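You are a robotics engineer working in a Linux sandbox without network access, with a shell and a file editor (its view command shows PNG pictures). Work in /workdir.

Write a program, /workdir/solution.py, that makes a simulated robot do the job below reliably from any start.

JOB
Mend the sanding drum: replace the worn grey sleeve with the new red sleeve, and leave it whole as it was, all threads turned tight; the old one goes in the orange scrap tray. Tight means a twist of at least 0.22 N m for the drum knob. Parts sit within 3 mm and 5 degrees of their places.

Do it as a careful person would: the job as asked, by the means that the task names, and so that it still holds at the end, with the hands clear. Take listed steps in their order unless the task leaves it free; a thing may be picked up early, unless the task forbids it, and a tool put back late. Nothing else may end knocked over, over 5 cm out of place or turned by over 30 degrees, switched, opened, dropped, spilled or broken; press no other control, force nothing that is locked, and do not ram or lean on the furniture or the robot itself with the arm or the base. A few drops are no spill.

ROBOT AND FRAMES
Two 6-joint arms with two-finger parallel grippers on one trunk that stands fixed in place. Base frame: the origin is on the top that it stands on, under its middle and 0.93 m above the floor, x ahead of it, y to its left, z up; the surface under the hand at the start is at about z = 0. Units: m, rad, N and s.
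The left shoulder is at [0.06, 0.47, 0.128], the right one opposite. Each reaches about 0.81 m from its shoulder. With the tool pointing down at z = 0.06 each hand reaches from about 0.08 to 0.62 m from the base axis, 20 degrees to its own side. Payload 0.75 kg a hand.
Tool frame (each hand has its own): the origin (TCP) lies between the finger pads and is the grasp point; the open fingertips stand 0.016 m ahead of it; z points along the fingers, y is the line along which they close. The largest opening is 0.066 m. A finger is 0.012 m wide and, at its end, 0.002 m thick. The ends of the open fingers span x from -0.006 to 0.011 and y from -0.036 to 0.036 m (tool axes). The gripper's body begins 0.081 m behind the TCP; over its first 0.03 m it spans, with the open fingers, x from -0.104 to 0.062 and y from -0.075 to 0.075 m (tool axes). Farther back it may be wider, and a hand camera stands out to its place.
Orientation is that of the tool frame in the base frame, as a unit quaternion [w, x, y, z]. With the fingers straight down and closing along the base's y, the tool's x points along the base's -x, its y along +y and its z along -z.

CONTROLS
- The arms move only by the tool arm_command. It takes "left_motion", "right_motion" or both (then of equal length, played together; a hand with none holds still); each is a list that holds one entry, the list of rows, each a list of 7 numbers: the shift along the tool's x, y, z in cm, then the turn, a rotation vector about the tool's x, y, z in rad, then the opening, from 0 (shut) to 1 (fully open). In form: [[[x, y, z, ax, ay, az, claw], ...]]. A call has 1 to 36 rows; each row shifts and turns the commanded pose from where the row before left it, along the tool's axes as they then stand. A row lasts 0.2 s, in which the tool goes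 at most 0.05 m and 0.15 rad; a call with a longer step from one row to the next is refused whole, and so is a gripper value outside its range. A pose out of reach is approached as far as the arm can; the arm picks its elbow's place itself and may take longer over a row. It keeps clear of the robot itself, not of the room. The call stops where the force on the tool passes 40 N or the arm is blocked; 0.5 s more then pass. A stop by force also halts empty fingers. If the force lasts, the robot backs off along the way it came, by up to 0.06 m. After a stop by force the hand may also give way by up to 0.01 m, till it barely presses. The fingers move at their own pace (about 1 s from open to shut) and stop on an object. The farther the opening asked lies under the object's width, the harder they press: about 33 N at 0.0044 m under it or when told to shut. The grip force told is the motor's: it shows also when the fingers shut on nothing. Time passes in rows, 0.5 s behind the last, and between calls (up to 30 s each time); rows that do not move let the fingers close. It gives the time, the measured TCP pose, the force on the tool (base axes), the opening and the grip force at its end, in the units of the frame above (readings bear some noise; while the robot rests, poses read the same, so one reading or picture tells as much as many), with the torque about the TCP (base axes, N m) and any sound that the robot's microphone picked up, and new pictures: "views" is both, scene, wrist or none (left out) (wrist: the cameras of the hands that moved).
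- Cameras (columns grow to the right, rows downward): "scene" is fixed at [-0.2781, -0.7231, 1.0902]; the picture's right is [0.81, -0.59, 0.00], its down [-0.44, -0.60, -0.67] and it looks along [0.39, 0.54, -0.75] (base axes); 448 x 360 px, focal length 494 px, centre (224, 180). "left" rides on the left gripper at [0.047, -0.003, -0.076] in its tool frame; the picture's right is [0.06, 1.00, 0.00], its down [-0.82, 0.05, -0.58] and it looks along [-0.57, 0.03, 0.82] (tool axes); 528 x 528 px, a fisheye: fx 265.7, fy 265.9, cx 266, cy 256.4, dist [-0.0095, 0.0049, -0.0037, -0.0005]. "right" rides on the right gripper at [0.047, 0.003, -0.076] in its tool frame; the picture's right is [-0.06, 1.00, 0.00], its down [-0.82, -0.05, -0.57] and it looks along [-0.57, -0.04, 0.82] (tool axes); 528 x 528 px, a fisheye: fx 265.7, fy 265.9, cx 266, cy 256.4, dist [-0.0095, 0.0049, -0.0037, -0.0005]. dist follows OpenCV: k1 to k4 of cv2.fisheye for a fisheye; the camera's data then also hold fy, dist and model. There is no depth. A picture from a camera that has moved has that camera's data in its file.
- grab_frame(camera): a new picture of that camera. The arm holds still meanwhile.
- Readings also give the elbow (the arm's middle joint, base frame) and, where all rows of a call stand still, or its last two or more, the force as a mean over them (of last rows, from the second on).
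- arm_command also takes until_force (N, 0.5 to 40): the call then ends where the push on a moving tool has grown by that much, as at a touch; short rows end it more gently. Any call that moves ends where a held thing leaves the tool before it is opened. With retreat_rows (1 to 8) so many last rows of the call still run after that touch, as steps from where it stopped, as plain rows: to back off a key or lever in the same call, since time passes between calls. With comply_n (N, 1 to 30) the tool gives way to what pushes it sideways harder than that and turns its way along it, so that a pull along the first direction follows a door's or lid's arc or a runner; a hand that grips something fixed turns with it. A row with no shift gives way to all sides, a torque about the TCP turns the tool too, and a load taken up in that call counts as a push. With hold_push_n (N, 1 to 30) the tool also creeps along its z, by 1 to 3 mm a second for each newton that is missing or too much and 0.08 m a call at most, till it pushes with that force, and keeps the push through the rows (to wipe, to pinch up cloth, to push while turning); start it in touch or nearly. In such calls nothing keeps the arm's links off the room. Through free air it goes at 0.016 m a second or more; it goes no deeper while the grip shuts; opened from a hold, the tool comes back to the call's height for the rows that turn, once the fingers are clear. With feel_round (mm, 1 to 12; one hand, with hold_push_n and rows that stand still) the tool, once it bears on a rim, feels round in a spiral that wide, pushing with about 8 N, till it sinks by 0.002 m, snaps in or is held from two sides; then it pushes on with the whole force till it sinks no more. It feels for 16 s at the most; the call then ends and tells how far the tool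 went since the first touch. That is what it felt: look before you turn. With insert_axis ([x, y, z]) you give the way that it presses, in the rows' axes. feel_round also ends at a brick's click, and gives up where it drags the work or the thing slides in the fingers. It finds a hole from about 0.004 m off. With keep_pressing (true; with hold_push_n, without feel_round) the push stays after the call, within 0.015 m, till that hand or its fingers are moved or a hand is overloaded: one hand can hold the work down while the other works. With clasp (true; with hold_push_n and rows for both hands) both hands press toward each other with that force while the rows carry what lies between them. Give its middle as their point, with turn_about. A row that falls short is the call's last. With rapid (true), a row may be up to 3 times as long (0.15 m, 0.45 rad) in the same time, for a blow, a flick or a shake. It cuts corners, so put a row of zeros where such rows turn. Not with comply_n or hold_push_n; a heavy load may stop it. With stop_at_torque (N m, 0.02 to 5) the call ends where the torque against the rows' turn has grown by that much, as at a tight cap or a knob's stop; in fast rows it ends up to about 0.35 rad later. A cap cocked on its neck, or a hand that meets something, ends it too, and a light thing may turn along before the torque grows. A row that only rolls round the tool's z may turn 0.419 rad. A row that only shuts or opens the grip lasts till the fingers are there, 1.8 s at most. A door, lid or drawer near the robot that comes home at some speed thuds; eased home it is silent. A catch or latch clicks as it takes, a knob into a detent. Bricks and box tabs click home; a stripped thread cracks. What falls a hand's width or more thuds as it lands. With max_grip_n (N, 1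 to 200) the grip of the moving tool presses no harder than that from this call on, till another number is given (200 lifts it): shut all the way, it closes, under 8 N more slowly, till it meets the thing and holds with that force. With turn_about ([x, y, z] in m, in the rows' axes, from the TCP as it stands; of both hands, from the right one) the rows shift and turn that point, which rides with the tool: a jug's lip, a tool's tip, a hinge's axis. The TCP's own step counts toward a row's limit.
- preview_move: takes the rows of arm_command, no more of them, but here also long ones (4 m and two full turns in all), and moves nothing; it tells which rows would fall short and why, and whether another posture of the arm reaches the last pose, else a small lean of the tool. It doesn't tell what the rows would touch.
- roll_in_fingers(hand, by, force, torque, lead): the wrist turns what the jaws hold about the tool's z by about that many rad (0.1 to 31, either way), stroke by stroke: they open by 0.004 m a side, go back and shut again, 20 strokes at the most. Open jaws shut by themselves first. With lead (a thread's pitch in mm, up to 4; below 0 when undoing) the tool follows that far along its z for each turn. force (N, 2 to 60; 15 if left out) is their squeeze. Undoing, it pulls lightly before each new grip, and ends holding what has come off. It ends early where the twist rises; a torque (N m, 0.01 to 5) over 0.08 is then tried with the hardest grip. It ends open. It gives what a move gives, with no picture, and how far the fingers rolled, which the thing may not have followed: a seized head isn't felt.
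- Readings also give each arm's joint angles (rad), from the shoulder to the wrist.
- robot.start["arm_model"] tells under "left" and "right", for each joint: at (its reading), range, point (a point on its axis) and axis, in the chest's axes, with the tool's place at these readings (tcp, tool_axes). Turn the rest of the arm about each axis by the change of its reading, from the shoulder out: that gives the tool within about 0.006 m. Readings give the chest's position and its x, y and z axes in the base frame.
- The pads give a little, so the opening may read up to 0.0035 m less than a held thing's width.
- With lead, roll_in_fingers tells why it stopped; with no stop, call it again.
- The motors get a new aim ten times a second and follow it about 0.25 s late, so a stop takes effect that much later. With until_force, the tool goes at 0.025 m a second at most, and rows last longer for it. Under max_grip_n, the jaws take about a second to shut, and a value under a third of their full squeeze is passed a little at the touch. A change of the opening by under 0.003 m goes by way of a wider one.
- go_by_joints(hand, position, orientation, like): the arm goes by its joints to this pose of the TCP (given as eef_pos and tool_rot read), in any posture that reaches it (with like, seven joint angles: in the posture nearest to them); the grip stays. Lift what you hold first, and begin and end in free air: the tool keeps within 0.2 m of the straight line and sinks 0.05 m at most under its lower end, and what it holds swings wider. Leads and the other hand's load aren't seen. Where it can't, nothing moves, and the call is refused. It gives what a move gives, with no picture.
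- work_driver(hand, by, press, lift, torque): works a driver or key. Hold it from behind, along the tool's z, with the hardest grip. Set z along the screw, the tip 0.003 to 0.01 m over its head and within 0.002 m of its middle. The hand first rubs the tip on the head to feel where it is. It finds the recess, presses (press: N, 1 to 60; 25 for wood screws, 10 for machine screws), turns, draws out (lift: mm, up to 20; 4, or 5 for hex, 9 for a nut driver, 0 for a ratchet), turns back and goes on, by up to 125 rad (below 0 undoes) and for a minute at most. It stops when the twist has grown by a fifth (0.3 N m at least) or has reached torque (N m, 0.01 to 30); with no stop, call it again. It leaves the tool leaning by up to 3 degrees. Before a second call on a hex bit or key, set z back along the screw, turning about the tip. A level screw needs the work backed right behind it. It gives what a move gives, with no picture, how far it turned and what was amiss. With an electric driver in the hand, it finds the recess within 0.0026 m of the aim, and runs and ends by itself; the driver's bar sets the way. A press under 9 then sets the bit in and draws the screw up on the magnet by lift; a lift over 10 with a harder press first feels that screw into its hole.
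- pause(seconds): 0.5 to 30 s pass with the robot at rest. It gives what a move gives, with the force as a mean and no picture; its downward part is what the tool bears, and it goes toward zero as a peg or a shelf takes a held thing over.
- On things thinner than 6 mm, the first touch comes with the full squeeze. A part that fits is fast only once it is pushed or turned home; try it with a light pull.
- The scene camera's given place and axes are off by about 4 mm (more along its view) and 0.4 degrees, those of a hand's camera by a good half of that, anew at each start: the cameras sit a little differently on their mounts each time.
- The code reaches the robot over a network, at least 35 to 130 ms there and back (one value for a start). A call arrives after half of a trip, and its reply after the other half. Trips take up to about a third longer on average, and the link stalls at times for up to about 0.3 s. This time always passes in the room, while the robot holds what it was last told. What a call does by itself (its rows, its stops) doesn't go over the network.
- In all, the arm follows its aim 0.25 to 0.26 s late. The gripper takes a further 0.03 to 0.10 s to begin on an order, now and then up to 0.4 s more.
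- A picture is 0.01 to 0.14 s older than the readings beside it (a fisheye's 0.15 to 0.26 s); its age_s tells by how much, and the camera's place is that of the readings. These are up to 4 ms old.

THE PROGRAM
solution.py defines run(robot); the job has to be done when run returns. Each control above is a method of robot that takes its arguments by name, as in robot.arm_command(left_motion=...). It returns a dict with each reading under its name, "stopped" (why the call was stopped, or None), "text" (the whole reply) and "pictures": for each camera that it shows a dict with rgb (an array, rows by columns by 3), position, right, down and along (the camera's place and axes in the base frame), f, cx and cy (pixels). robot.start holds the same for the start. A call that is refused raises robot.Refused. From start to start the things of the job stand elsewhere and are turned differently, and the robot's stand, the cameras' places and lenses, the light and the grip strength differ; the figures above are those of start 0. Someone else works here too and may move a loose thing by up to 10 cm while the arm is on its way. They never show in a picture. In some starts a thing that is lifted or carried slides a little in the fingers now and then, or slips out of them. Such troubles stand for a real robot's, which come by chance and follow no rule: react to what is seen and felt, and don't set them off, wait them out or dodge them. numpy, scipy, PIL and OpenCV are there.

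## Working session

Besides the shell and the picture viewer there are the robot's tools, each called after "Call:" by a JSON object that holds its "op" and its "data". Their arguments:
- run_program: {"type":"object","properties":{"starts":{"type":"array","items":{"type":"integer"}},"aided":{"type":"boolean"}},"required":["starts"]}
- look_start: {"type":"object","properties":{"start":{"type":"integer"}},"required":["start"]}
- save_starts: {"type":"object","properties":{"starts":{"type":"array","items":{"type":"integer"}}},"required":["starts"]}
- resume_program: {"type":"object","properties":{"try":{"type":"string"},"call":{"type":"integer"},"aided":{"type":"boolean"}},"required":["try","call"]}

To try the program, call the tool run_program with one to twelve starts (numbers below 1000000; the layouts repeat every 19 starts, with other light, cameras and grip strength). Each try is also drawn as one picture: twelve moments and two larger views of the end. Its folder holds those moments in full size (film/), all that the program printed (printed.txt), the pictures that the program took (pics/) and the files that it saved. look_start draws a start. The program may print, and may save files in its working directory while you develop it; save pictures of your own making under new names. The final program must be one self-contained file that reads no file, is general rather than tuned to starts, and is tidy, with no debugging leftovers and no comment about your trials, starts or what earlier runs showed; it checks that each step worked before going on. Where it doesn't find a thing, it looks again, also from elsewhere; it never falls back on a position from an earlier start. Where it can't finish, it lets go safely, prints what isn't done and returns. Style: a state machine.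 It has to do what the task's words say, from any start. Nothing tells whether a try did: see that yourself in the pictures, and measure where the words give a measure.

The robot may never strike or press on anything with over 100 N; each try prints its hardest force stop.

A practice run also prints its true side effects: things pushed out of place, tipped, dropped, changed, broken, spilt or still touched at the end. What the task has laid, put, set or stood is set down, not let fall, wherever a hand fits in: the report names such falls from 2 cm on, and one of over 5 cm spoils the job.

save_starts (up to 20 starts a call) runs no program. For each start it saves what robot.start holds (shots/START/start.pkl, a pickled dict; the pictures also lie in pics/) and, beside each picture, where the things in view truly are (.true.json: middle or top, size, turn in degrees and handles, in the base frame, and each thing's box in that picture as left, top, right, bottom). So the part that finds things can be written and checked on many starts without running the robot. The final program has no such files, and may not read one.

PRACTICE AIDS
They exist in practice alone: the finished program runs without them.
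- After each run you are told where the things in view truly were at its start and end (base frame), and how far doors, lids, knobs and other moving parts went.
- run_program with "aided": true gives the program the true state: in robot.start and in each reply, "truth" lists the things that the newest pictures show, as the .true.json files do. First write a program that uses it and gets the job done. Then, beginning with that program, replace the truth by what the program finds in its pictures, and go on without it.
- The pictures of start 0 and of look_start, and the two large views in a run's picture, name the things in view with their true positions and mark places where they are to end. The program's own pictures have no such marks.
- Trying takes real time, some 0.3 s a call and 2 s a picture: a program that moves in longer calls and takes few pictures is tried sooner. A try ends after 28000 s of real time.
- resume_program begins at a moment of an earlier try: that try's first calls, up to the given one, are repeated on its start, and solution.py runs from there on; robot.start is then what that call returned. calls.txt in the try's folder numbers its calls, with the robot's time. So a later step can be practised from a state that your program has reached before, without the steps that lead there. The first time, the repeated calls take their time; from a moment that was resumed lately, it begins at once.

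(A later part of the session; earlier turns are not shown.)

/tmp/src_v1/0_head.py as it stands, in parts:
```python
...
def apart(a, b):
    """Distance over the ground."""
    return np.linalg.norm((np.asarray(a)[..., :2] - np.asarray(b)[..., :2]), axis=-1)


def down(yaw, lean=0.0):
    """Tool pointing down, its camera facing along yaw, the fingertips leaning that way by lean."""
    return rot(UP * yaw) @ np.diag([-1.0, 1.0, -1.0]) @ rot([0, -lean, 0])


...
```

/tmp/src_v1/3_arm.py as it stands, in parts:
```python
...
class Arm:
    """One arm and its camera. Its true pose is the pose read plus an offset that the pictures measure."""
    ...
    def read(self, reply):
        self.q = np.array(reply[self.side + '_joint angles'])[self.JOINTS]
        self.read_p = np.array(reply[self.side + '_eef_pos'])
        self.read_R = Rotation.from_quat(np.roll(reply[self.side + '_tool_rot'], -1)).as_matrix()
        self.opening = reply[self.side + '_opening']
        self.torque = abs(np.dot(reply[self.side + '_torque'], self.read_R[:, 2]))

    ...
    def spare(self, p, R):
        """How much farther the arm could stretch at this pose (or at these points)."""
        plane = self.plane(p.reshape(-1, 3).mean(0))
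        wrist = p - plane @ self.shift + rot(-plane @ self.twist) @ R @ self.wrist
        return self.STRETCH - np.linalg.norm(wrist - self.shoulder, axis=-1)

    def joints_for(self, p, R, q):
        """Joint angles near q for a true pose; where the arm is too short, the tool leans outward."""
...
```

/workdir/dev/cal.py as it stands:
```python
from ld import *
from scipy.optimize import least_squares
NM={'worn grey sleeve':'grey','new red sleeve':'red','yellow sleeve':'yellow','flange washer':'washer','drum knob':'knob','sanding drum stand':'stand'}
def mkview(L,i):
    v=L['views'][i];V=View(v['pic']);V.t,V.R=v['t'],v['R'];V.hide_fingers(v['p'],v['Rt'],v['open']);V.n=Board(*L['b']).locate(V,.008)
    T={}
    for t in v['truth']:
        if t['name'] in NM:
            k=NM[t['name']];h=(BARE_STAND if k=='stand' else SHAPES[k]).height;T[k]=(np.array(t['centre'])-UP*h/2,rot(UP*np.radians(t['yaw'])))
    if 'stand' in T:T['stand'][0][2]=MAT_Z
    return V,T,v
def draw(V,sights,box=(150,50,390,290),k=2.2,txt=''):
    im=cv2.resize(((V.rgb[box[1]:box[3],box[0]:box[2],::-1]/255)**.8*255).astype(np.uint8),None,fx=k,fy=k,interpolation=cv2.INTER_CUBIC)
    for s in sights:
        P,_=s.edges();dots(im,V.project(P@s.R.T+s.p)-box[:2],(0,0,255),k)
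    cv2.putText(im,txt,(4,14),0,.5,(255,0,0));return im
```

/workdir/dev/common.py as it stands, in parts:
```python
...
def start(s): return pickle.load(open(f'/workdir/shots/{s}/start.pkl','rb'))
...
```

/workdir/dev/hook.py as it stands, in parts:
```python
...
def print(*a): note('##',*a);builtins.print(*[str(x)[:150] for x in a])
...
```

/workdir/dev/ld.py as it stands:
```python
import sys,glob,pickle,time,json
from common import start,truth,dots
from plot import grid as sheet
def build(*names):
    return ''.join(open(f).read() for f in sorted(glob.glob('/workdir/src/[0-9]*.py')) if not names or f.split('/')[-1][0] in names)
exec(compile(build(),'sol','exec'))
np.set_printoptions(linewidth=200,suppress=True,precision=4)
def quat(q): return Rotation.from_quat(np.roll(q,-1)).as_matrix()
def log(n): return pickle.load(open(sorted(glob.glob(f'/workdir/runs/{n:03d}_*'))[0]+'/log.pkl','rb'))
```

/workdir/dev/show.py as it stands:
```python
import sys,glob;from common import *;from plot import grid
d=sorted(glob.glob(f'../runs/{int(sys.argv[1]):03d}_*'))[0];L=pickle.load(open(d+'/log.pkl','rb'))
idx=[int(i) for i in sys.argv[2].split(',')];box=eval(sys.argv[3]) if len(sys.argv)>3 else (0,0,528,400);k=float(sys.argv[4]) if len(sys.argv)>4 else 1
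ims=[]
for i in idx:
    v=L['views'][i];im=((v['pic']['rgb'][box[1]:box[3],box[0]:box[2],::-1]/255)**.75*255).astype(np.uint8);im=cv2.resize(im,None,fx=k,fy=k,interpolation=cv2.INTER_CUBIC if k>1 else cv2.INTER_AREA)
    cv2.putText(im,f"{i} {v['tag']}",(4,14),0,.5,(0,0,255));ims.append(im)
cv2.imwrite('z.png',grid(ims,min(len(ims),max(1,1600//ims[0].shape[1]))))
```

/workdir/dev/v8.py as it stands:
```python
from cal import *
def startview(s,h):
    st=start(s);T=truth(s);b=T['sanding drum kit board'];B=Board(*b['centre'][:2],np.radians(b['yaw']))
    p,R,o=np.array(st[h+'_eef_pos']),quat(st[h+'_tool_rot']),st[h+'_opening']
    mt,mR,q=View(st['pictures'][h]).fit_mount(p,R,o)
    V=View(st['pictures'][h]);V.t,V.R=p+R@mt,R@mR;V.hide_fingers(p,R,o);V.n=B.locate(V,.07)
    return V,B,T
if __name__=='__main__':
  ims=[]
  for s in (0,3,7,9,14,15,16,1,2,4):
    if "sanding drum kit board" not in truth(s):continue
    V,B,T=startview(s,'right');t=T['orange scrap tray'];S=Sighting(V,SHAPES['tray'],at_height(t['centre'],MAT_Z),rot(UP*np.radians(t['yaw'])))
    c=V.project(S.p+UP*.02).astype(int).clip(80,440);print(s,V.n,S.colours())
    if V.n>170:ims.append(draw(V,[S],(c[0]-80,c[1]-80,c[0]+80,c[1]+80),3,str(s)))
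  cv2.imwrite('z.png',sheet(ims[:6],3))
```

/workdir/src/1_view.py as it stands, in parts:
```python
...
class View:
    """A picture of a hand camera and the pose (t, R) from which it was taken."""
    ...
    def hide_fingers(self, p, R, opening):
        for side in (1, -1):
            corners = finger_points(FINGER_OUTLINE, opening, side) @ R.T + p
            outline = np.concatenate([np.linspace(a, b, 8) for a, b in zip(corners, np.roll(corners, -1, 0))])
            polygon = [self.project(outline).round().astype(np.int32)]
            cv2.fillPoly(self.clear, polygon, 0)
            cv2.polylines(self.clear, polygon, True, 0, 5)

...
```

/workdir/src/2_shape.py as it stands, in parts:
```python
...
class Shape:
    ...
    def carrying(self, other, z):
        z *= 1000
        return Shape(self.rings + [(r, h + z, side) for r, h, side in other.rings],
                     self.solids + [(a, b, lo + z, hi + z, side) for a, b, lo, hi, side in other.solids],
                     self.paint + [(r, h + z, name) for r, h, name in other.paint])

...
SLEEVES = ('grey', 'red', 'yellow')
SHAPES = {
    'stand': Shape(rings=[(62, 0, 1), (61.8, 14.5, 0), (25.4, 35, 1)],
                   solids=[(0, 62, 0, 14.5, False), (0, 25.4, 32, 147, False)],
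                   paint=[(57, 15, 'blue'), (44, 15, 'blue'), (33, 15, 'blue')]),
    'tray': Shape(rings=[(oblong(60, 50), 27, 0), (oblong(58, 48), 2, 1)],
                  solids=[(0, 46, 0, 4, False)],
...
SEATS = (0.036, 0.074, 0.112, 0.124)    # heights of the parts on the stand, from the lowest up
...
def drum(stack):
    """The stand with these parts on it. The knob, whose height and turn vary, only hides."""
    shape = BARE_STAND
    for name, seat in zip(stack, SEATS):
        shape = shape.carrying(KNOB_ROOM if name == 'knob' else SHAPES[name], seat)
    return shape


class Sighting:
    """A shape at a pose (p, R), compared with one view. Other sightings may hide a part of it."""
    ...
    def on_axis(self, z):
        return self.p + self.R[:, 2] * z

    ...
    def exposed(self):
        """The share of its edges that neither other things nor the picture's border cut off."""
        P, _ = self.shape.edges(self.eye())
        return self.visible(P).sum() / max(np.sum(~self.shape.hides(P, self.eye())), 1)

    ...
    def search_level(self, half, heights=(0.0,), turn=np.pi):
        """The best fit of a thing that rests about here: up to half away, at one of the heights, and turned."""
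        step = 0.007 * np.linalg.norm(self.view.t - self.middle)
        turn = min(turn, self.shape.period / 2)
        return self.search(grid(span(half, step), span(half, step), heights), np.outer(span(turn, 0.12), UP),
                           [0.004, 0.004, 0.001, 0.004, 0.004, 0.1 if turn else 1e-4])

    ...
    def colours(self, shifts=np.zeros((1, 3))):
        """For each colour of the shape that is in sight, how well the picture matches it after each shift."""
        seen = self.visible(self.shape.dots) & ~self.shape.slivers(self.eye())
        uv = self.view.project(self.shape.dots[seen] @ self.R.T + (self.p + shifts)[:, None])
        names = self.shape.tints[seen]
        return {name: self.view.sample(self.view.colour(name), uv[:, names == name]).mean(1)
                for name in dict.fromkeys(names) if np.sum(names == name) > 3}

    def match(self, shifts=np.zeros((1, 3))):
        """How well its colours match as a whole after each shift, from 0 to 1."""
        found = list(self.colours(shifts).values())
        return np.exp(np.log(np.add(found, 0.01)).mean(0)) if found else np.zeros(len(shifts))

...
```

```bash
cd /workdir && sed -n '14,88p;150,200p' runs/016_start4/log.txt | grep -v "jaws 0.056" | cut -c1-215
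```

```text
== unscrew knob t=40 real=46
  [1] t45 l n 128 p [349.6, 61.6, 207.8] ax [-0.9  1.3] yaw 0 off [2.0, 0.9, -0.3] [2.3 1.1 2.1] o 0.0563 F [-8.0, 10.5, -5.6] elb 0.859
      sight stand 0.92 {'blue': 0.85, 'yellow': 0.7, 'steel': 0.75} x1.00 [352.6, 62.9, 11.2] tilt 0 err [1.3, -1.8, -0.3] T[0.353, 0.065, 0.079] -94.0 tilt 0
      sight red 0.88 {'red': 0.83, 'tan': 0.51} x1.00 [344.1, 194.9, 11.0] tilt 0 err [0.2, -0.6, -0.0] T[0.347, 0.196, 0.03] -123.0 tilt 0
      roll 3.34 j6 -2.428 T 0.01 o 0.0563 p [349.0, 61.3, 207.2]
  [2] t50 l n 213 p [354.8, 63.9, 187.4] ax [-0.   0.2] yaw 168 off [0.4, 1.8, -0.3] [2.  1.1 1.9] o 0.0563 F [8.0, -11.6, 3.6] elb 0.963
      sight stand 0.84 {'blue': 0.73, 'yellow': 0.89, 'steel': 0.35} x1.00 [351.8, 64.4, 10.0] tilt 0 err [0.2, -0.1, -1.5] T[0.353, 0.065, 0.079] -94.0 tilt 0
      on knob 0.97 {'black': 0.7, 'brass': 0.58} x1.00 [350.9, 64.7, 133.7] tilt 1 err [-0.2, 0.1, -0.8] T[0.353, 0.065, 0.146] -94.0 tilt 0 rise -1.3
      jaws 0.0362 0.0362 p [351.0, 64.3, 162.6]
      roll -5.76 j6 2.932 T 0.01 o 0.0399 p [351.9, 64.2, 163.7]
== unscrew knob t=60 real=69
      roll 5.37 j6 -2.421 T 0.01 o 0.0561 p [350.4, 65.1, 165.0]
  [3] t66 l n 192 p [350.5, 65.2, 164.8] ax [ 0.2 -0.1] yaw 169 off [0.4, 2.0, -0.5] [2.  1.  1.8] o 0.0561 F [-1.0, 0.8, -3.3] elb 1.082
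      sight stand 0.86 {'blue': 0.73, 'yellow': 0.92, 'steel': 0.37} x1.00 [351.8, 64.6, 11.1] tilt 0 err [0.3, 0.0, -0.4] T[0.353, 0.065, 0.079] -94.0 tilt 0
      on knob 0.96 {'black': 0.65, 'brass': 0.58} x1.00 [351.1, 64.6, 135.3] tilt 1 err [0.0, -0.0, -0.2] T[0.353, 0.065, 0.147] -157.0 tilt 0 rise 0.3
      jaws 0.0362 0.0362 p [352.9, 63.2, 164.3]
      roll -5.83 j6 2.932 T 0.04 o 0.0399 p [351.4, 65.4, 164.7]
== unscrew knob t=76 real=87
      roll 5.37 j6 -2.421 T 0.01 o 0.0564 p [354.0, 62.5, 164.5]
  [4] t80 l n 196 p [353.6, 62.6, 164.7] ax [ 0.2 -0.6] yaw 170 off [0.0, 1.7, -0.3] [2.1 1.1 1.8] o 0.0564 F [-1.0, 1.3, 1.1] elb 1.065
      sight stand 0.83 {'blue': 0.75, 'grey': 0.7, 'yellow': 0.89, 'steel': 0.39} x1.00 [351.7, 64.3, 10.6] tilt 0 err [-0.0, -0.4, -0.9] T[0.353, 0.065, 0.079] -94.0 tilt 0
      on knob 0.95 {'black': 0.58, 'brass': 0.51} x1.00 [350.8, 64.2, 136.3] tilt 1 err [-0.3, -0.4, -0.2] T[0.353, 0.065, 0.148] 145.0 tilt 0 rise 1.3
      jaws 0.0362 0.0358 p [350.6, 64.6, 164.6]
      roll -5.77 j6 2.944 T 0.08 o 0.04 p [351.3, 64.2, 166.2]
== unscrew knob t=93 real=103
      roll 5.37 j6 -2.421 T 0.02 o 0.0562 p [350.3, 65.2, 166.6]
  [5] t98 l n 198 p [350.8, 65.1, 166.4] ax [0.2 0.2] yaw 169 off [0.4, 2.1, -0.5] [1.9 1.1 2. ] o 0.0562 F [0.9, -1.8, -0.8] elb 1.07
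      sight stand 0.81 {'blue': 0.73, 'yellow': 0.91, 'steel': 0.39} x1.00 [351.9, 64.3, 10.0] tilt 0 err [0.2, -0.2, -1.5] T[0.353, 0.065, 0.079] -94.0 tilt 0
      on knob 0.95 {'black': 0.64, 'brass': 0.6} x1.00 [351.1, 64.5, 137.3] tilt 1 err [0.0, -0.1, -0.2] T[0.353, 0.065, 0.149] 91.0 tilt 0 rise 2.3
      jaws 0.0362 0.0359 p [351.0, 64.9, 165.9]
      roll -5.67 j6 2.948 T 0.06 o 0.0367 p [351.4, 64.4, 165.7]
== unscrew knob t=110 real=120
      roll 5.38 j6 -2.421 T 0.01 o 0.0557 p [351.4, 64.7, 165.4]
  [6] t115 l n 198 p [351.6, 64.8, 165.6] ax [0.2 0.4] yaw 169 off [0.4, 2.3, -0.3] [2.  1.  1.9] o 0.0557 F [-4.3, 6.9, -1.9] elb 1.063
      sight stand 0.84 {'blue': 0.74, 'grey': 0.72, 'yellow': 0.91, 'steel': 0.42} x1.00 [351.9, 64.3, 10.2] tilt 0 err [0.2, -0.2, -1.3] T[0.353, 0.065, 0.079] -94.0 tilt 0
      on knob 0.96 {'black': 0.62, 'brass': 0.55} x1.00 [351.0, 64.5, 138.5] tilt 1 err [0.0, -0.1, -1.0] T[0.353, 0.065, 0.151] 50.0 tilt 0 rise 3.5
      jaws 0.0362 0.0366 p [350.1, 64.3, 167.1]
      roll -5.33 j6 2.948 T 0.07 o 0.0402 p [352.0, 64.6, 168.7]
== unscrew knob t=123 real=135
      roll 5.38 j6 -2.421 T 0.03 o 0.0559 p [350.4, 65.8, 169.1]
  [7] t128 l n 195 p [350.3, 65.9, 168.8] ax [-0.1 -0.1] yaw 169 off [0.2, 2.2, -0.6] [2.  1.  1.9] o 0.0559 F [2.7, -4.3, -1.1] elb 1.066
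      sight stand 0.83 {'blue': 0.76, 'yellow': 0.9, 'steel': 0.45} x1.00 [351.6, 64.8, 10.4] tilt 0 err [0.1, 0.2, -1.1] T[0.353, 0.065, 0.079] -94.0 tilt 0
      on knob 0.95 {'black': 0.65, 'brass': 0.59} x1.00 [351.0, 64.9, 139.4] tilt 1 err [-0.1, 0.3, -1.1] T[0.353, 0.065, 0.152] -31.0 tilt 0 rise 4.4
      jaws 0.0362 0.0359 p [351.1, 64.9, 169.0]
      roll -5.72 j6 2.943 T 0.05 o 0.0364 p [351.8, 64.3, 168.8]
== unscrew knob t=138 real=151
      roll 5.38 j6 -2.426 T 0.05 o 0.0551 p [351.5, 64.4, 168.1]
  [8] t143 l n 197 p [351.5, 64.2, 168.4] ax [-0.3  0.1] yaw 169 off [0.4, 2.2, -0.3] [2. 1. 2.] o 0.0551 F [-1.5, 4.2, -0.8] elb 1.047
      sight stand 0.86 {'blue': 0.75, 'grey': 0.76, 'yellow': 0.92, 'steel': 0.46} x1.00 [351.7, 64.6, 10.0] tilt 0 err [-0.0, 0.1, -1.5] T[0.353, 0.065, 0.079] -94.0 tilt 0
      on knob 0.99 {'black': 0.59, 'brass': 0.51} x1.00 [350.8, 64.7, 140.7] tilt 1 err [-0.3, 0.1, -0.8] T[0.353, 0.065, 0.153] -69.0 tilt 0 rise 5.7
      jaws 0 0.0346 p [350.0, 64.8, 170.2]
      roll -5.33 j6 2.946 T 0.07 o 0.0346 p [351.5, 69.7, 171.0]
  [9] t155 l n 144 p [346.4, 71.1, 172.9] ax [-0.8  1.9] yaw 117 off [0.6, 2.0, -0.6] [2.1 1.2 1.9] o 0.0346 F [-7.0, 12.0, -24.4] elb 1.054
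      held knob 1.00 {'black': 0.8, 'brass': 0.81} x0.82 [346.4, 70.8, 143.5] tilt 1 err [0.5, 1.0, -1.0] T[0.348, 0.07, 0.156] -124.0 tilt 1 in tool [1.4, 0.2, 29.4]
      sight stand 0.84 {'blue': 0.68, 'grey': 0.65, 'yellow': 0.69, 'steel': 0.45} x0.73 [346.7, 71.7, 11.7] tilt 0 err [0.5, 0.8, -1.8] T[0.348, 0.071, 0.081] -85.0 tilt 1
      offset [-0.1, -0.3, 131.7]
== unscrew knob t=158 real=176
      roll 5.38 j6 -2.426 T 0.04 o 0.0563 p [350.2, 69.0, 172.0]
  [10] t163 l n 201 p [349.7, 68.7, 172.4] ax [-0.2  0.4] yaw 169 off [0.5, 1.4, -0.2] [2.2 1.  1.8] o 0.0563 F [6.7, -10.5, 2.2] elb 1.066
      sight stand 0.85 {'blue': 0.75, 'grey': 0.73, 'yellow': 0.89, 'steel': 0.35} x1.00 [345.8, 69.5, 9.3] tilt 1 err [-0.0, 0.0, -2.2] T[0.347, 0.07, 0.079] -85.0 tilt 0
      on knob 0.99 {'black': 0.54, 'brass': 0.45} x1.00 [344.6, 69.6, 141.8] tilt 1 err [-0.4, 0.0, -0.7] T[0.347, 0.07, 0.154] -124.0 tilt 0 rise 6.8
      jaws 0 0.0343 p [343.7, 69.4, 171.3]
      roll -5.23 j6 2.944 T 0.03 o 0.0343 p [344.4, 70.3, 171.5]
  [11] t177 l n 147 p [343.6, 70.8, 178.4] ax [-0.5  0.4] yaw 117 off [0.7, 2.2, -0.6] [2.  1.2 1.9] o 0.0343 F [-5.9, 9.0, -4.5] elb 1.079
      held knob 0.99 {'black': 0.79, 'brass': 0.82} x0.83 [343.6, 70.4, 148.5] tilt 1 err [0.6, 0.7, -1.0] T[0.345, 0.07, 0.161] 176.0 tilt 0 in tool [0.6, -0.0, 29.8]
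      sight stand 0.82 {'blue': 0.68, 'yellow': 0.7, 'steel': 0.43} x0.75 [345.8, 70.6, 10.2] tilt 0 err [0.8, 0.9, -1.3] T[0.347, 0.07, 0.079] -85.0 tilt 0
      offset [-2.4, 0.3, 138.4]
== plan yellow t=270 real=303
      leg grey left c2.3 lean 0.0 [  0. -15.] [ 0.2089 -0.0585  0.011 ]
== fetch grey t=270 real=304
      jaws 0.066 0.0661 p [171.9, 238.6, 108.8]
  [28] t277 l n 134 p [349.1, 67.1, 213.8] ax [-0.   0.4] yaw 1 off [0.9, 0.9, -0.0] [2.4 1.  2.2] o 0.0661 F [-8.1, 9.3, -5.1] elb 0.894
      sight stand 0.79 {'blue': 0.84, 'black': 0.53, 'tan': 0.23} x1.00 [346.1, 69.3, 10.7] tilt 0 err [0.7, -0.2, -0.8] T[0.347, 0.07, 0.079] -85.0 tilt 0
      sight red 0.84 {'red': 0.81, 'tan': 0.54} x1.00 [344.1, 195.7, 10.3] tilt 0 err [0.2, 0.2, -0.7] T[0.347, 0.196, 0.03] -123.0 tilt 0
      sight knob 0.95 {'black': 0.62, 'brass': 0.48} x1.00 [253.4, 211.1, 10.6] tilt 0 err [-0.4, -1.6, -0.9] T[0.257, 0.214, 0.023] 59.0 tilt 0
  [29] t280 l n 14 p [347.4, 70.4, 102.8] ax [-0.7  0.4] yaw 0 off [0.9, 0.9, -0.0] [2.4 1.  2.2] o 0.0661 F [2.6, -4.2, 2.3] elb 1.267
      sight stand 0.67 {'blue': 0.87, 'black': 0.65, 'grey': 0.58, 'tan': 0.38} x0.98 [345.9, 68.3, 10.9] tilt 0 err [1.0, -0.8, -0.6] T[0.347, 0.07, 0.079] -85.0 tilt 0
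      jaws 0 0.0499 p [347.9, 68.5, 85.1]
== lift grey t=289 real=319
  [30] t294 l n 68 p [349.8, 67.4, 163.5] ax [-0.8  0.7] yaw 0 off [1.3, 0.9, -0.8] [2.3 1.1 1.8] o 0.0499 F [-1.4, 2.1, -4.4] elb 1.075
      held grey 0.96 {'grey': 0.55, 'tan': 0.74} x0.80 [347.5, 67.8, 126.0] tilt 1 err [0.5, -1.8, -0.0] T[0.349, 0.07, 0.145] -83.0 tilt 0 in tool [1.8, -0.1, 37.6]
## Trouble in lift: the grey does not come up
== recover grey t=294 real=326
      jaws 0.066 0.0659 p [349.5, 67.7, 166.3]
== survey grey t=298 real=329
  [31] t300 l n 235 p [298.7, 228.2, 291.2] ax [ 0.1 -0.1] yaw 0 off [-0.9, -1.4, 1.2] [2.2 0.9 2.1] o 0.0659 F [4.4, -5.4, 3.7] elb 1.428
      SEARCH stand 0.83 {'blue': 0.84} x0.95 [345.8, 68.9, 10.3] tilt 0 err [0.5, -0.4, -1.2] T[0.347, 0.07, 0.079] -85.0 tilt 0
      stack []
      sight stand 0.87 {'blue': 0.84, 'black': 0.55} x0.97 [345.4, 69.0, 11.1] tilt 0 err [0.2, -0.4, -0.4] T[0.347, 0.07, 0.079] -85.0 tilt 0
      sight tray 0.97 {'orange': 0.71, 'not orange': 0.51} x0.81 [290.9, -148.4, 11.5] tilt 0 err [1.6, -0.3, 0.5] T[0.289, -0.147, 0.025] -83.0 tilt 0
      sight red 0.73 {'tan': 0.73} x1.00 [344.3, 194.9, 10.8] tilt 0 err [0.4, -0.6, -0.2] T[0.347, 0.196, 0.03] -123.0 tilt 0
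      sight yellow 0.81 {'tan': 0.66} x1.00 [168.1, 238.3, 9.9] tilt 0 err [-2.2, -1.6, -1.1] T[0.174, 0.242, 0.03] -84.0 tilt 0
      sight washer 0.95 {'steel': 0.64} x1.00 [322.3, 298.9, 10.0] tilt 0 err [-0.6, -0.4, -1.0] T[0.327, 0.3, 0.017] -86.0 tilt 0
      sight knob 0.98 {'black': 0.53, 'brass': 0.29} x1.00 [253.6, 210.9, 11.3] tilt 0 err [-0.1, -1.8, -0.2] T[0.257, 0.214, 0.023] 59.0 tilt 0
      SEARCH grey None
  [32] t309 r n 221 p [304.7, -71.8, 283.0] ax [-0.1 -1.3] yaw 0 off [-0.9, 2.1, 5.8] [ 1.5 -1.2 -0.2] o 0.066 F [-5.9, -12.1, -8.4] elb 0.653
      sight stand 0.76 {'blue': 0.75, 'black': 0.46} x0.95 [345.8, 70.1, 11.3] tilt 0 err [0.5, 1.0, -0.2] T[0.347, 0.07, 0.079] -85.0 tilt 0
      sight tray 0.94 {'orange': 0.63, 'not orange': 0.87} x1.00 [290.6, -146.8, 14.5] tilt 0 err [1.4, 1.3, 3.5] T[0.289, -0.147, 0.025] -83.0 tilt 0
      sight red 0.74 {'red': 0.84, 'tan': 0.53} x1.00 [344.8, 197.3, 10.4] tilt 0 err [0.9, 1.8, -0.6] T[0.347, 0.196, 0.03] -123.0 tilt 0
      sight washer 0.83 {'steel': 0.76} x1.00 [323.0, 300.5, 11.9] tilt 0 err [0.1, 1.2, 0.9] T[0.327, 0.3, 0.017] -86.0 tilt 0
      sight knob 0.90 {'black': 0.62, 'brass': 0.32} x1.00 [253.7, 212.9, 10.6] tilt 0 err [-0.1, 0.3, -0.9] T[0.257, 0.214, 0.023] 59.0 tilt 0
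      SEARCH grey None
  [33] t313 r n 195 p [405.4, -93.3, 286.7] ax [5.8 7.1] yaw 1 off [-0.3, 1.0, 4.4] [ 1.8 -1.2 -0.2] o 0.066 F [0.4, 0.9, 0.5] elb 0.515
      sight stand 0.76 {'blue': 0.68, 'black': 0.42} x1.00 [346.9, 69.5, 10.9] tilt 0 err [1.3, 0.1, -0.6] T[0.347, 0.07, 0.079] -85.0 tilt 0
      sight tray 0.97 {'orange': 0.68, 'not orange': 0.95} x0.72 [293.0, -148.2, 12.4] tilt 0 err [3.7, -0.1, 1.4] T[0.289, -0.147, 0.025] -83.0 tilt 0
      sight red 0.76 {'red': 0.88, 'tan': 0.44} x0.92 [345.1, 196.0, 10.3] tilt 0 err [1.2, 0.5, -0.7] T[0.347, 0.196, 0.03] -123.0 tilt 0
      SEARCH grey None
  [34] t321 l n 195 p [401.1, 245.4, 290.2] ax [-0.   0.5] yaw 0 off [-2.2, -1.4, 2.3] [2.2 0.9 2.3] o 0.0659 F [-7.6, 5.1, -6.1] elb 1.107
      sight stand 0.83 {'blue': 0.73, 'black': 0.49} x1.00 [346.2, 68.9, 11.1] tilt 0 err [0.8, -0.8, -0.4] T[0.347, 0.07, 0.079] -85.0 tilt 0
      sight red 0.68 {'tan': 0.58} x1.00 [343.9, 194.0, 10.1] tilt 0 err [-0.0, -1.5, -0.9] T[0.347, 0.196, 0.03] -123.0 tilt 0
      sight washer 0.97 {'steel': 0.44} x1.00 [321.4, 298.7, 8.6] tilt 0 err [-1.5, -0.6, -2.4] T[0.327, 0.3, 0.017] -86.0 tilt 0
      sight knob 0.91 {'black': 0.27, 'brass': 0.1} x1.00 [253.0, 210.3, 11.3] tilt 0 err [-0.7, -2.3, -0.2] T[0.257, 0.214, 0.023] 59.0 tilt 0
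      SEARCH grey None
  [35] t325 l n 242 p [231.9, 173.2, 286.7] ax [0.8 0.4] yaw -1 off [0.6, -0.3, -0.0] [2.4 0.9 2.1] o 0.0659 F [3.9, -5.4, 4.2] elb 1.435
      sight tray 0.95 {'orange': 0.56, 'not orange': 0.62} x1.00 [293.7, -151.1, 8.9] tilt 0 err [4.5, -3.0, -2.1] T[0.289, -0.147, 0.025] -83.0 tilt 0
      sight red 0.77 {'red': 0.82, 'tan': 0.79} x1.00 [344.3, 195.1, 10.9] tilt 0 err [0.4, -0.5, -0.1] T[0.347, 0.196, 0.03] -123.0 tilt 0
      sight yellow 0.73 {'tan': 0.62} x1.00 [168.9, 238.6, 10.1] tilt 0 err [-1.5, -1.3, -0.9] T[0.174, 0.242, 0.03] -84.0 tilt 0
      sight washer 0.95 {'steel': 0.73} x0.91 [322.5, 299.3, 10.1] tilt 0 err [-0.4, 0.0, -0.9] T[0.327, 0.3, 0.017] -86.0 tilt 0
```

```bash
cd /workdir/dev && cat > k1.py <<'E'
from cal import *
class Rb: pass
rb=Rb();rb.start=start(7)
for side in('left','right'):
    A=Arm(rb,side);print(side,A.axes[5]@A.tool[:,2],np.array(rb.start['arm_model'][side]['range']).round(2).tolist(),A.wrist)
A.shift=np.array([.4,.2,2.7])/1000;A.twist=np.radians([2.,-1.2,-3.2])
for z in(.215,.205,.194,.17):
    p=np.array([.275,.011,z]);q=A.joints_for(p,down(0),A.q);print(z,A.spare(p,down(0)),q)
E
python k1.py; cd ..; for f in runs/015*/log.txt runs/016*/log.txt; do grep -A2 -E "^== (fetch|deliver)" $f | grep -E "^  \[" | sed -E 's/.*t[0-9]+ (.) n ([0-9]+) p \[([^]]*)\] ax (\[[^]]*\]).*elb (.*)/\1 \3 \4 \5/'; done | sort -t, -k3 -n | head -70
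```

```text
left -0.9999996771770476 [[-3.05, 3.05], [-1.82, 1.22], [0.0, 0.0], [0.03, 3.11], [-3.05, 3.05], [-1.83, 2.2], [-3.05, 3.05]] [-0.0001 -0.0001 -0.1997]
right 0.9999996833205355 [[-3.05, 3.05], [-1.82, 1.22], [0.0, 0.0], [0.03, 3.11], [-3.05, 3.05], [-1.83, 2.2], [-3.05, 3.05]] [-0.0001  0.0001 -0.1997]
0.215 -0.002857058949158442 [ 1.164   0.7247  0.5111 -0.0365  1.9079  1.0917]
0.205 0.0017957681114125768 [ 1.1643  0.731   0.5346 -0.0373  1.898   1.0929]
0.194 0.006761055584643905 [ 1.1643  0.7048  0.6209 -0.0366  1.838   1.0952]
0.17 0.01701949542006831 [ 1.1643  0.6733  0.7592 -0.0358  1.7312  1.0991]
r 275.2, 11.6, 194.2 [-0.2 -1.5] 0.496
r 205.1, 148.5, 200.9 [11.9 26.5] 0.527
r 206.1, 147.7, 201.9 [12.2 26.8] 0.539
r 280.2, -0.6, 205.1 [ 0.5 -1.2] 0.634
r 276.5, -3.9, 205.2 [ 0.3 -0.9] 0.672
l 128.7, 5.2, 205.7 [0.9 1.2] 1.11
r 203.7, 147.1, 207.4 [12.8 26.1] 0.461
r 206.6, 149.7, 209.1 [11.8 27.1] 0.461
l 350.0, 67.7, 209.3 [0.5 0.5] 0.913
l 394.1, 194.7, 210.9 [-1.2  1. ] 1.29
l 276.6, -3.0, 211.1 [0.4 0.4] 0.675
r 202.9, 151.2, 211.3 [11.8 27.9] 0.497
l 213.7, 156.4, 211.8 [0.8 0.8] 1.679
l 272.0, 206.3, 211.8 [-0.1  0.8] 1.717
l 280.0, -4.2, 211.8 [1.3 1. ] 0.653
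l 280.5, 8.4, 212.1 [0.5 0.3] 0.782
l 275.6, -3.8, 212.2 [0.2 0.2] 0.625
l 348.0, 71.6, 212.6 [-0.2  0.2] 0.923
l 349.1, 67.1, 213.8 [-0.   0.4] 0.894
l 279.2, 7.8, 215.0 [ 0.6 -0.7] 0.799
l 177.7, 199.0, 215.1 [ 0.4 -0.3] 1.868
r 340.2, -199.7, 215.3 [-0.   0.2] 1.489
l 286.2, 207.4, 215.6 [-0.  -1.3] 1.689
r 274.9, 0.5, 216.1 [ 0.6 -0.1] 0.639
r 336.6, -195.9, 216.1 [-0.4  0.9] 1.489
r 205.0, 147.1, 216.2 [11.9 27.8] 0.511
r 205.7, 146.6, 216.2 [11.5 27.7] 0.506
l 207.5, 262.0, 216.8 [ 0.4 -1.1] 1.981
l 320.0, 300.7, 218.0 [-0.  -0.6] 1.796
l 170.6, 239.8, 218.4 [ 1.2 -0.7] 1.977
r 202.6, 148.3, 218.5 [11.7 28.2] 0.506
r 204.1, 149.6, 218.9 [11.6 28.3] 0.468
l 271.0, 203.4, 219.4 [ 0.1 -1.2] 1.709
r 204.9, 148.4, 220.2 [11.6 28.5] 0.492
l 252.5, 206.7, 220.4 [-0.  -0.7] 1.742
r 273.8, -174.7, 220.4 [0.7 1.8] 1.597
r 203.9, 148.2, 220.5 [11.9 28.2] 0.492
l 172.6, 199.1, 220.8 [ 1.  -1.1] 1.868
r 205.1, 147.7, 221.3 [12.  28.4] 0.503
l 275.4, -2.3, 223.1 [ 0.5 -0.7] 0.66
r 207.8, -200.7, 224.4 [1.  1.7] 1.796
```

```bash
cd /workdir && python - <<'E'
def sub(f,a,b,n=1):
    s=open(f).read();assert s.count(a)>=1,(f,a);open(f,'w').write(s.replace(a,b) if n==0 else s.replace(a,b,n))
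sub('src/2_shape.py',"self.paint + [(r, h + z, name) for r, h, name in other.paint])","self.paint + [(r, h + z, name) for r, h, name in other.paint if name != 'tan'])")
sub('dev/ld.py',"def log(n): return pickle.load(open(sorted(glob.glob(f'/workdir/runs/{n:03d}_*'))[0]+'/log.pkl','rb'))","""def log(n,s='*'): return pickle.load(open(sorted(glob.glob(f'/workdir/runs/{n:03d}_start{s}'))[0]+'/log.pkl','rb'))
def view(L,i):
    v=L['views'][i];V=View(v['pic']);V.t,V.R,V.mat=v['t'],v['R'],v['mat'];V.hide_fingers(v['p'],v['Rt'],v['open']);return V,v""")
sub('dev/show.py',"d=sorted(glob.glob(f'../runs/{int(sys.argv[1]):03d}_*'))[0]","r,s=(sys.argv[1]+':*').split(':')[:2];d=sorted(glob.glob(f'../runs/{int(r):03d}_start{s}'))[0]")
E
cd dev; cat > c3.py <<'E'
from v8 import *
H=[[],['grey'],['red'],['grey','yellow'],['red','yellow'],['grey','yellow','washer'],['red','yellow','washer'],['yellow','grey','washer']]
for (r,s),idx in {(15,7):[0,34,35,36,37,38],(16,0):[0,44,45,46,47,48,49,157],(16,4):[0,31,32,33,34,35,36]}.items():
  L=log(r,s)
  for i in idx:
    V,v=view(L,i);p=L['views'][i+1]['things']['stand'][0];st=Sighting(V,SHAPES['stand'],p).search_level(.006)
    F=[Sighting(V,drum(h),st.p).search_level(.003) for h in H]
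    lv=[{k[0]:round(float(Sighting(V,SHAPES[k],st.on_axis(SEATS[l])).colours().get(k,[-1])[0]),2) for k in SLEEVES} for l in(0,1)]
    print(r,s,i,f'{apart(st.p,V.t):.2f} {st.exposed():.2f}',' '.join(f"{''.join(x[0] for x in h)}:{f.agree:.2f}/{f.match()[0]:.2f}" for h,f in zip(H,F)),lv)
E
python c3.py; python show.py 16:0 42,132,44,141,156,159 "(60,20,460,400)" 1.3
```

```text
15 7 0 0.12 1.00 :0.66/0.41 g:0.62/0.56 r:0.62/0.15 gy:0.68/0.66 ry:0.68/0.25 gyw:0.72/0.65 ryw:0.72/0.25 ygw:0.72/0.08 [{'g': 0.76, 'r': 0.01, 'y': 0.0}, {'g': 0.0, 'r': 0.0, 'y': 0.72}]
15 7 34 0.19 1.00 :0.69/0.77 g:0.56/0.45 r:0.53/0.18 gy:0.42/0.17 ry:0.45/0.09 gyw:0.47/0.14 ryw:0.47/0.07 ygw:0.47/0.13 [{'g': 0.13, 'r': 0.0, 'y': 0.0}, {'g': 0.11, 'r': 0.0, 'y': 0.0}]
15 7 35 0.11 1.00 :0.76/0.67 g:0.71/0.36 r:0.71/0.16 gy:0.56/0.14 ry:0.56/0.08 gyw:0.49/0.12 ryw:0.52/0.07 ygw:0.52/0.14 [{'g': 0.1, 'r': 0.0, 'y': 0.0}, {'g': 0.17, 'r': 0.0, 'y': 0.0}]
15 7 36 0.15 0.88 :0.77/0.62 g:0.69/0.39 r:0.69/0.16 gy:0.55/0.16 ry:0.55/0.08 gyw:0.52/0.14 ryw:0.52/0.07 ygw:0.52/0.13 [{'g': 0.15, 'r': 0.0, 'y': 0.0}, {'g': 0.1, 'r': 0.0, 'y': 0.0}]
15 7 37 0.22 0.87 :0.71/0.73 g:0.68/0.42 r:0.68/0.17 gy:0.58/0.11 ry:0.58/0.04 gyw:0.56/0.10 ryw:0.56/0.04 ygw:0.56/0.10 [{'g': 0.15, 'r': 0.0, 'y': 0.0}, {'g': 0.13, 'r': 0.0, 'y': 0.0}]
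15 7 38 0.16 0.92 :0.74/0.81 g:0.62/0.43 r:0.62/0.19 gy:0.59/0.16 ry:0.59/0.09 gyw:0.58/0.14 ryw:0.58/0.08 ygw:0.58/0.14 [{'g': 0.11, 'r': 0.0, 'y': 0.0}, {'g': 0.09, 'r': 0.0, 'y': 0.0}]
16 0 0 0.15 0.95 :0.66/0.43 g:0.69/0.57 r:0.69/0.14 gy:0.72/0.71 ry:0.72/0.25 gyw:0.80/0.68 ryw:0.80/0.24 ygw:0.80/0.08 [{'g': 0.83, 'r': 0.0, 'y': 0.0}, {'g': 0.0, 'r': 0.0, 'y': 0.83}]
16 0 44 0.20 0.94 :0.85/0.67 g:0.86/0.18 r:0.86/0.80 gy:0.67/0.09 ry:0.67/0.28 gyw:0.63/0.07 ryw:0.63/0.20 ygw:0.63/0.14 [{'g': 0.0, 'r': 0.84, 'y': 0.0}, {'g': 0.26, 'r': 0.0, 'y': 0.0}]
16 0 45 0.15 0.93 :0.85/0.61 g:0.83/0.17 r:0.83/0.72 gy:0.60/0.09 ry:0.60/0.27 gyw:0.66/0.07 ryw:0.66/0.20 ygw:0.66/0.14 [{'g': 0.0, 'r': 0.75, 'y': 0.0}, {'g': 0.19, 'r': 0.0, 'y': 0.0}]
16 0 46 0.14 1.00 :0.79/0.54 g:0.79/0.16 r:0.79/0.67 gy:0.55/0.08 ry:0.55/0.25 gyw:0.55/0.07 ryw:0.55/0.20 ygw:0.55/0.13 [{'g': 0.0, 'r': 0.75, 'y': 0.0}, {'g': 0.15, 'r': 0.01, 'y': 0.0}]
16 0 47 0.19 1.00 :0.81/0.60 g:0.83/0.17 r:0.83/0.74 gy:0.63/0.09 ry:0.63/0.26 gyw:0.61/0.07 ryw:0.61/0.20 ygw:0.61/0.15 [{'g': 0.0, 'r': 0.79, 'y': 0.0}, {'g': 0.29, 'r': 0.0, 'y': 0.0}]
16 0 48 0.18 0.97 :0.81/0.37 g:0.77/0.09 r:0.77/0.84 gy:0.73/0.05 ry:0.73/0.21 gyw:0.71/0.05 ryw:0.71/0.21 ygw:0.71/0.14 [{'g': 0.0, 'r': 0.8, 'y': 0.0}, {'g': 0.38, 'r': 0.01, 'y': 0.0}]
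16 0 49 0.15 0.96 :0.81/0.61 g:0.81/0.18 r:0.81/0.76 gy:0.60/0.10 ry:0.60/0.27 gyw:0.64/0.06 ryw:0.64/0.19 ygw:0.64/0.13 [{'g': 0.0, 'r': 0.78, 'y': 0.0}, {'g': 0.17, 'r': 0.0, 'y': 0.0}]
16 0 157 0.23 1.00 :0.67/0.49 g:0.68/0.15 r:0.68/0.65 gy:0.78/0.26 ry:0.78/0.79 gyw:0.83/0.22 ryw:0.83/0.64 ygw:0.83/0.07 [{'g': 0.0, 'r': 0.77, 'y': 0.0}, {'g': 0.0, 'r': 0.0, 'y': 0.86}]
16 4 0 0.17 0.91 :0.66/0.44 g:0.63/0.55 r:0.63/0.14 gy:0.70/0.68 ry:0.70/0.25 gyw:0.71/0.68 ryw:0.71/0.25 ygw:0.71/0.08 [{'g': 0.77, 'r': 0.0, 'y': 0.0}, {'g': 0.0, 'r': 0.0, 'y': 0.79}]
16 4 31 0.18 0.95 :0.87/0.69 g:0.81/0.73 r:0.81/0.19 gy:0.56/0.26 ry:0.56/0.09 gyw:0.59/0.18 ryw:0.59/0.07 ygw:0.54/0.14 [{'g': 0.65, 'r': 0.0, 'y': 0.0}, {'g': 0.27, 'r': 0.0, 'y': 0.0}]
16 4 32 0.17 0.90 :0.77/0.60 g:0.72/0.70 r:0.72/0.18 gy:0.58/0.27 ry:0.58/0.10 gyw:0.52/0.21 ryw:0.52/0.07 ygw:0.61/0.16 [{'g': 0.75, 'r': 0.0, 'y': 0.0}, {'g': 0.27, 'r': 0.0, 'y': 0.0}]
16 4 33 0.17 1.00 :0.78/0.54 g:0.75/0.68 r:0.75/0.17 gy:0.51/0.25 ry:0.51/0.09 gyw:0.56/0.19 ryw:0.56/0.07 ygw:0.56/0.15 [{'g': 0.82, 'r': 0.0, 'y': 0.0}, {'g': 0.25, 'r': 0.0, 'y': 0.0}]
16 4 34 0.17 1.00 :0.84/0.61 g:0.78/0.74 r:0.78/0.19 gy:0.56/0.26 ry:0.56/0.09 gyw:0.55/0.20 ryw:0.55/0.07 ygw:0.55/0.16 [{'g': 0.85, 'r': 0.0, 'y': 0.0}, {'g': 0.26, 'r': 0.0, 'y': 0.0}]
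16 4 35 0.19 0.89 :0.85/0.59 g:0.79/0.81 r:0.79/0.20 gy:0.71/0.19 ry:0.71/0.05 gyw:0.74/0.15 ryw:0.74/0.05 ygw:0.74/0.12 [{'g': 0.75, 'r': 0.0, 'y': 0.0}, {'g': 0.38, 'r': 0.0, 'y': 0.0}]
16 4 36 0.19 0.90 :0.83/0.62 g:0.76/0.75 r:0.76/0.18 gy:0.66/0.26 ry:0.66/0.09 gyw:0.64/0.18 ryw:0.64/0.06 ygw:0.64/0.14 [{'g': 0.79, 'r': 0.0, 'y': 0.0}, {'g': 0.21, 'r': 0.0, 'y': 0.0}]
```

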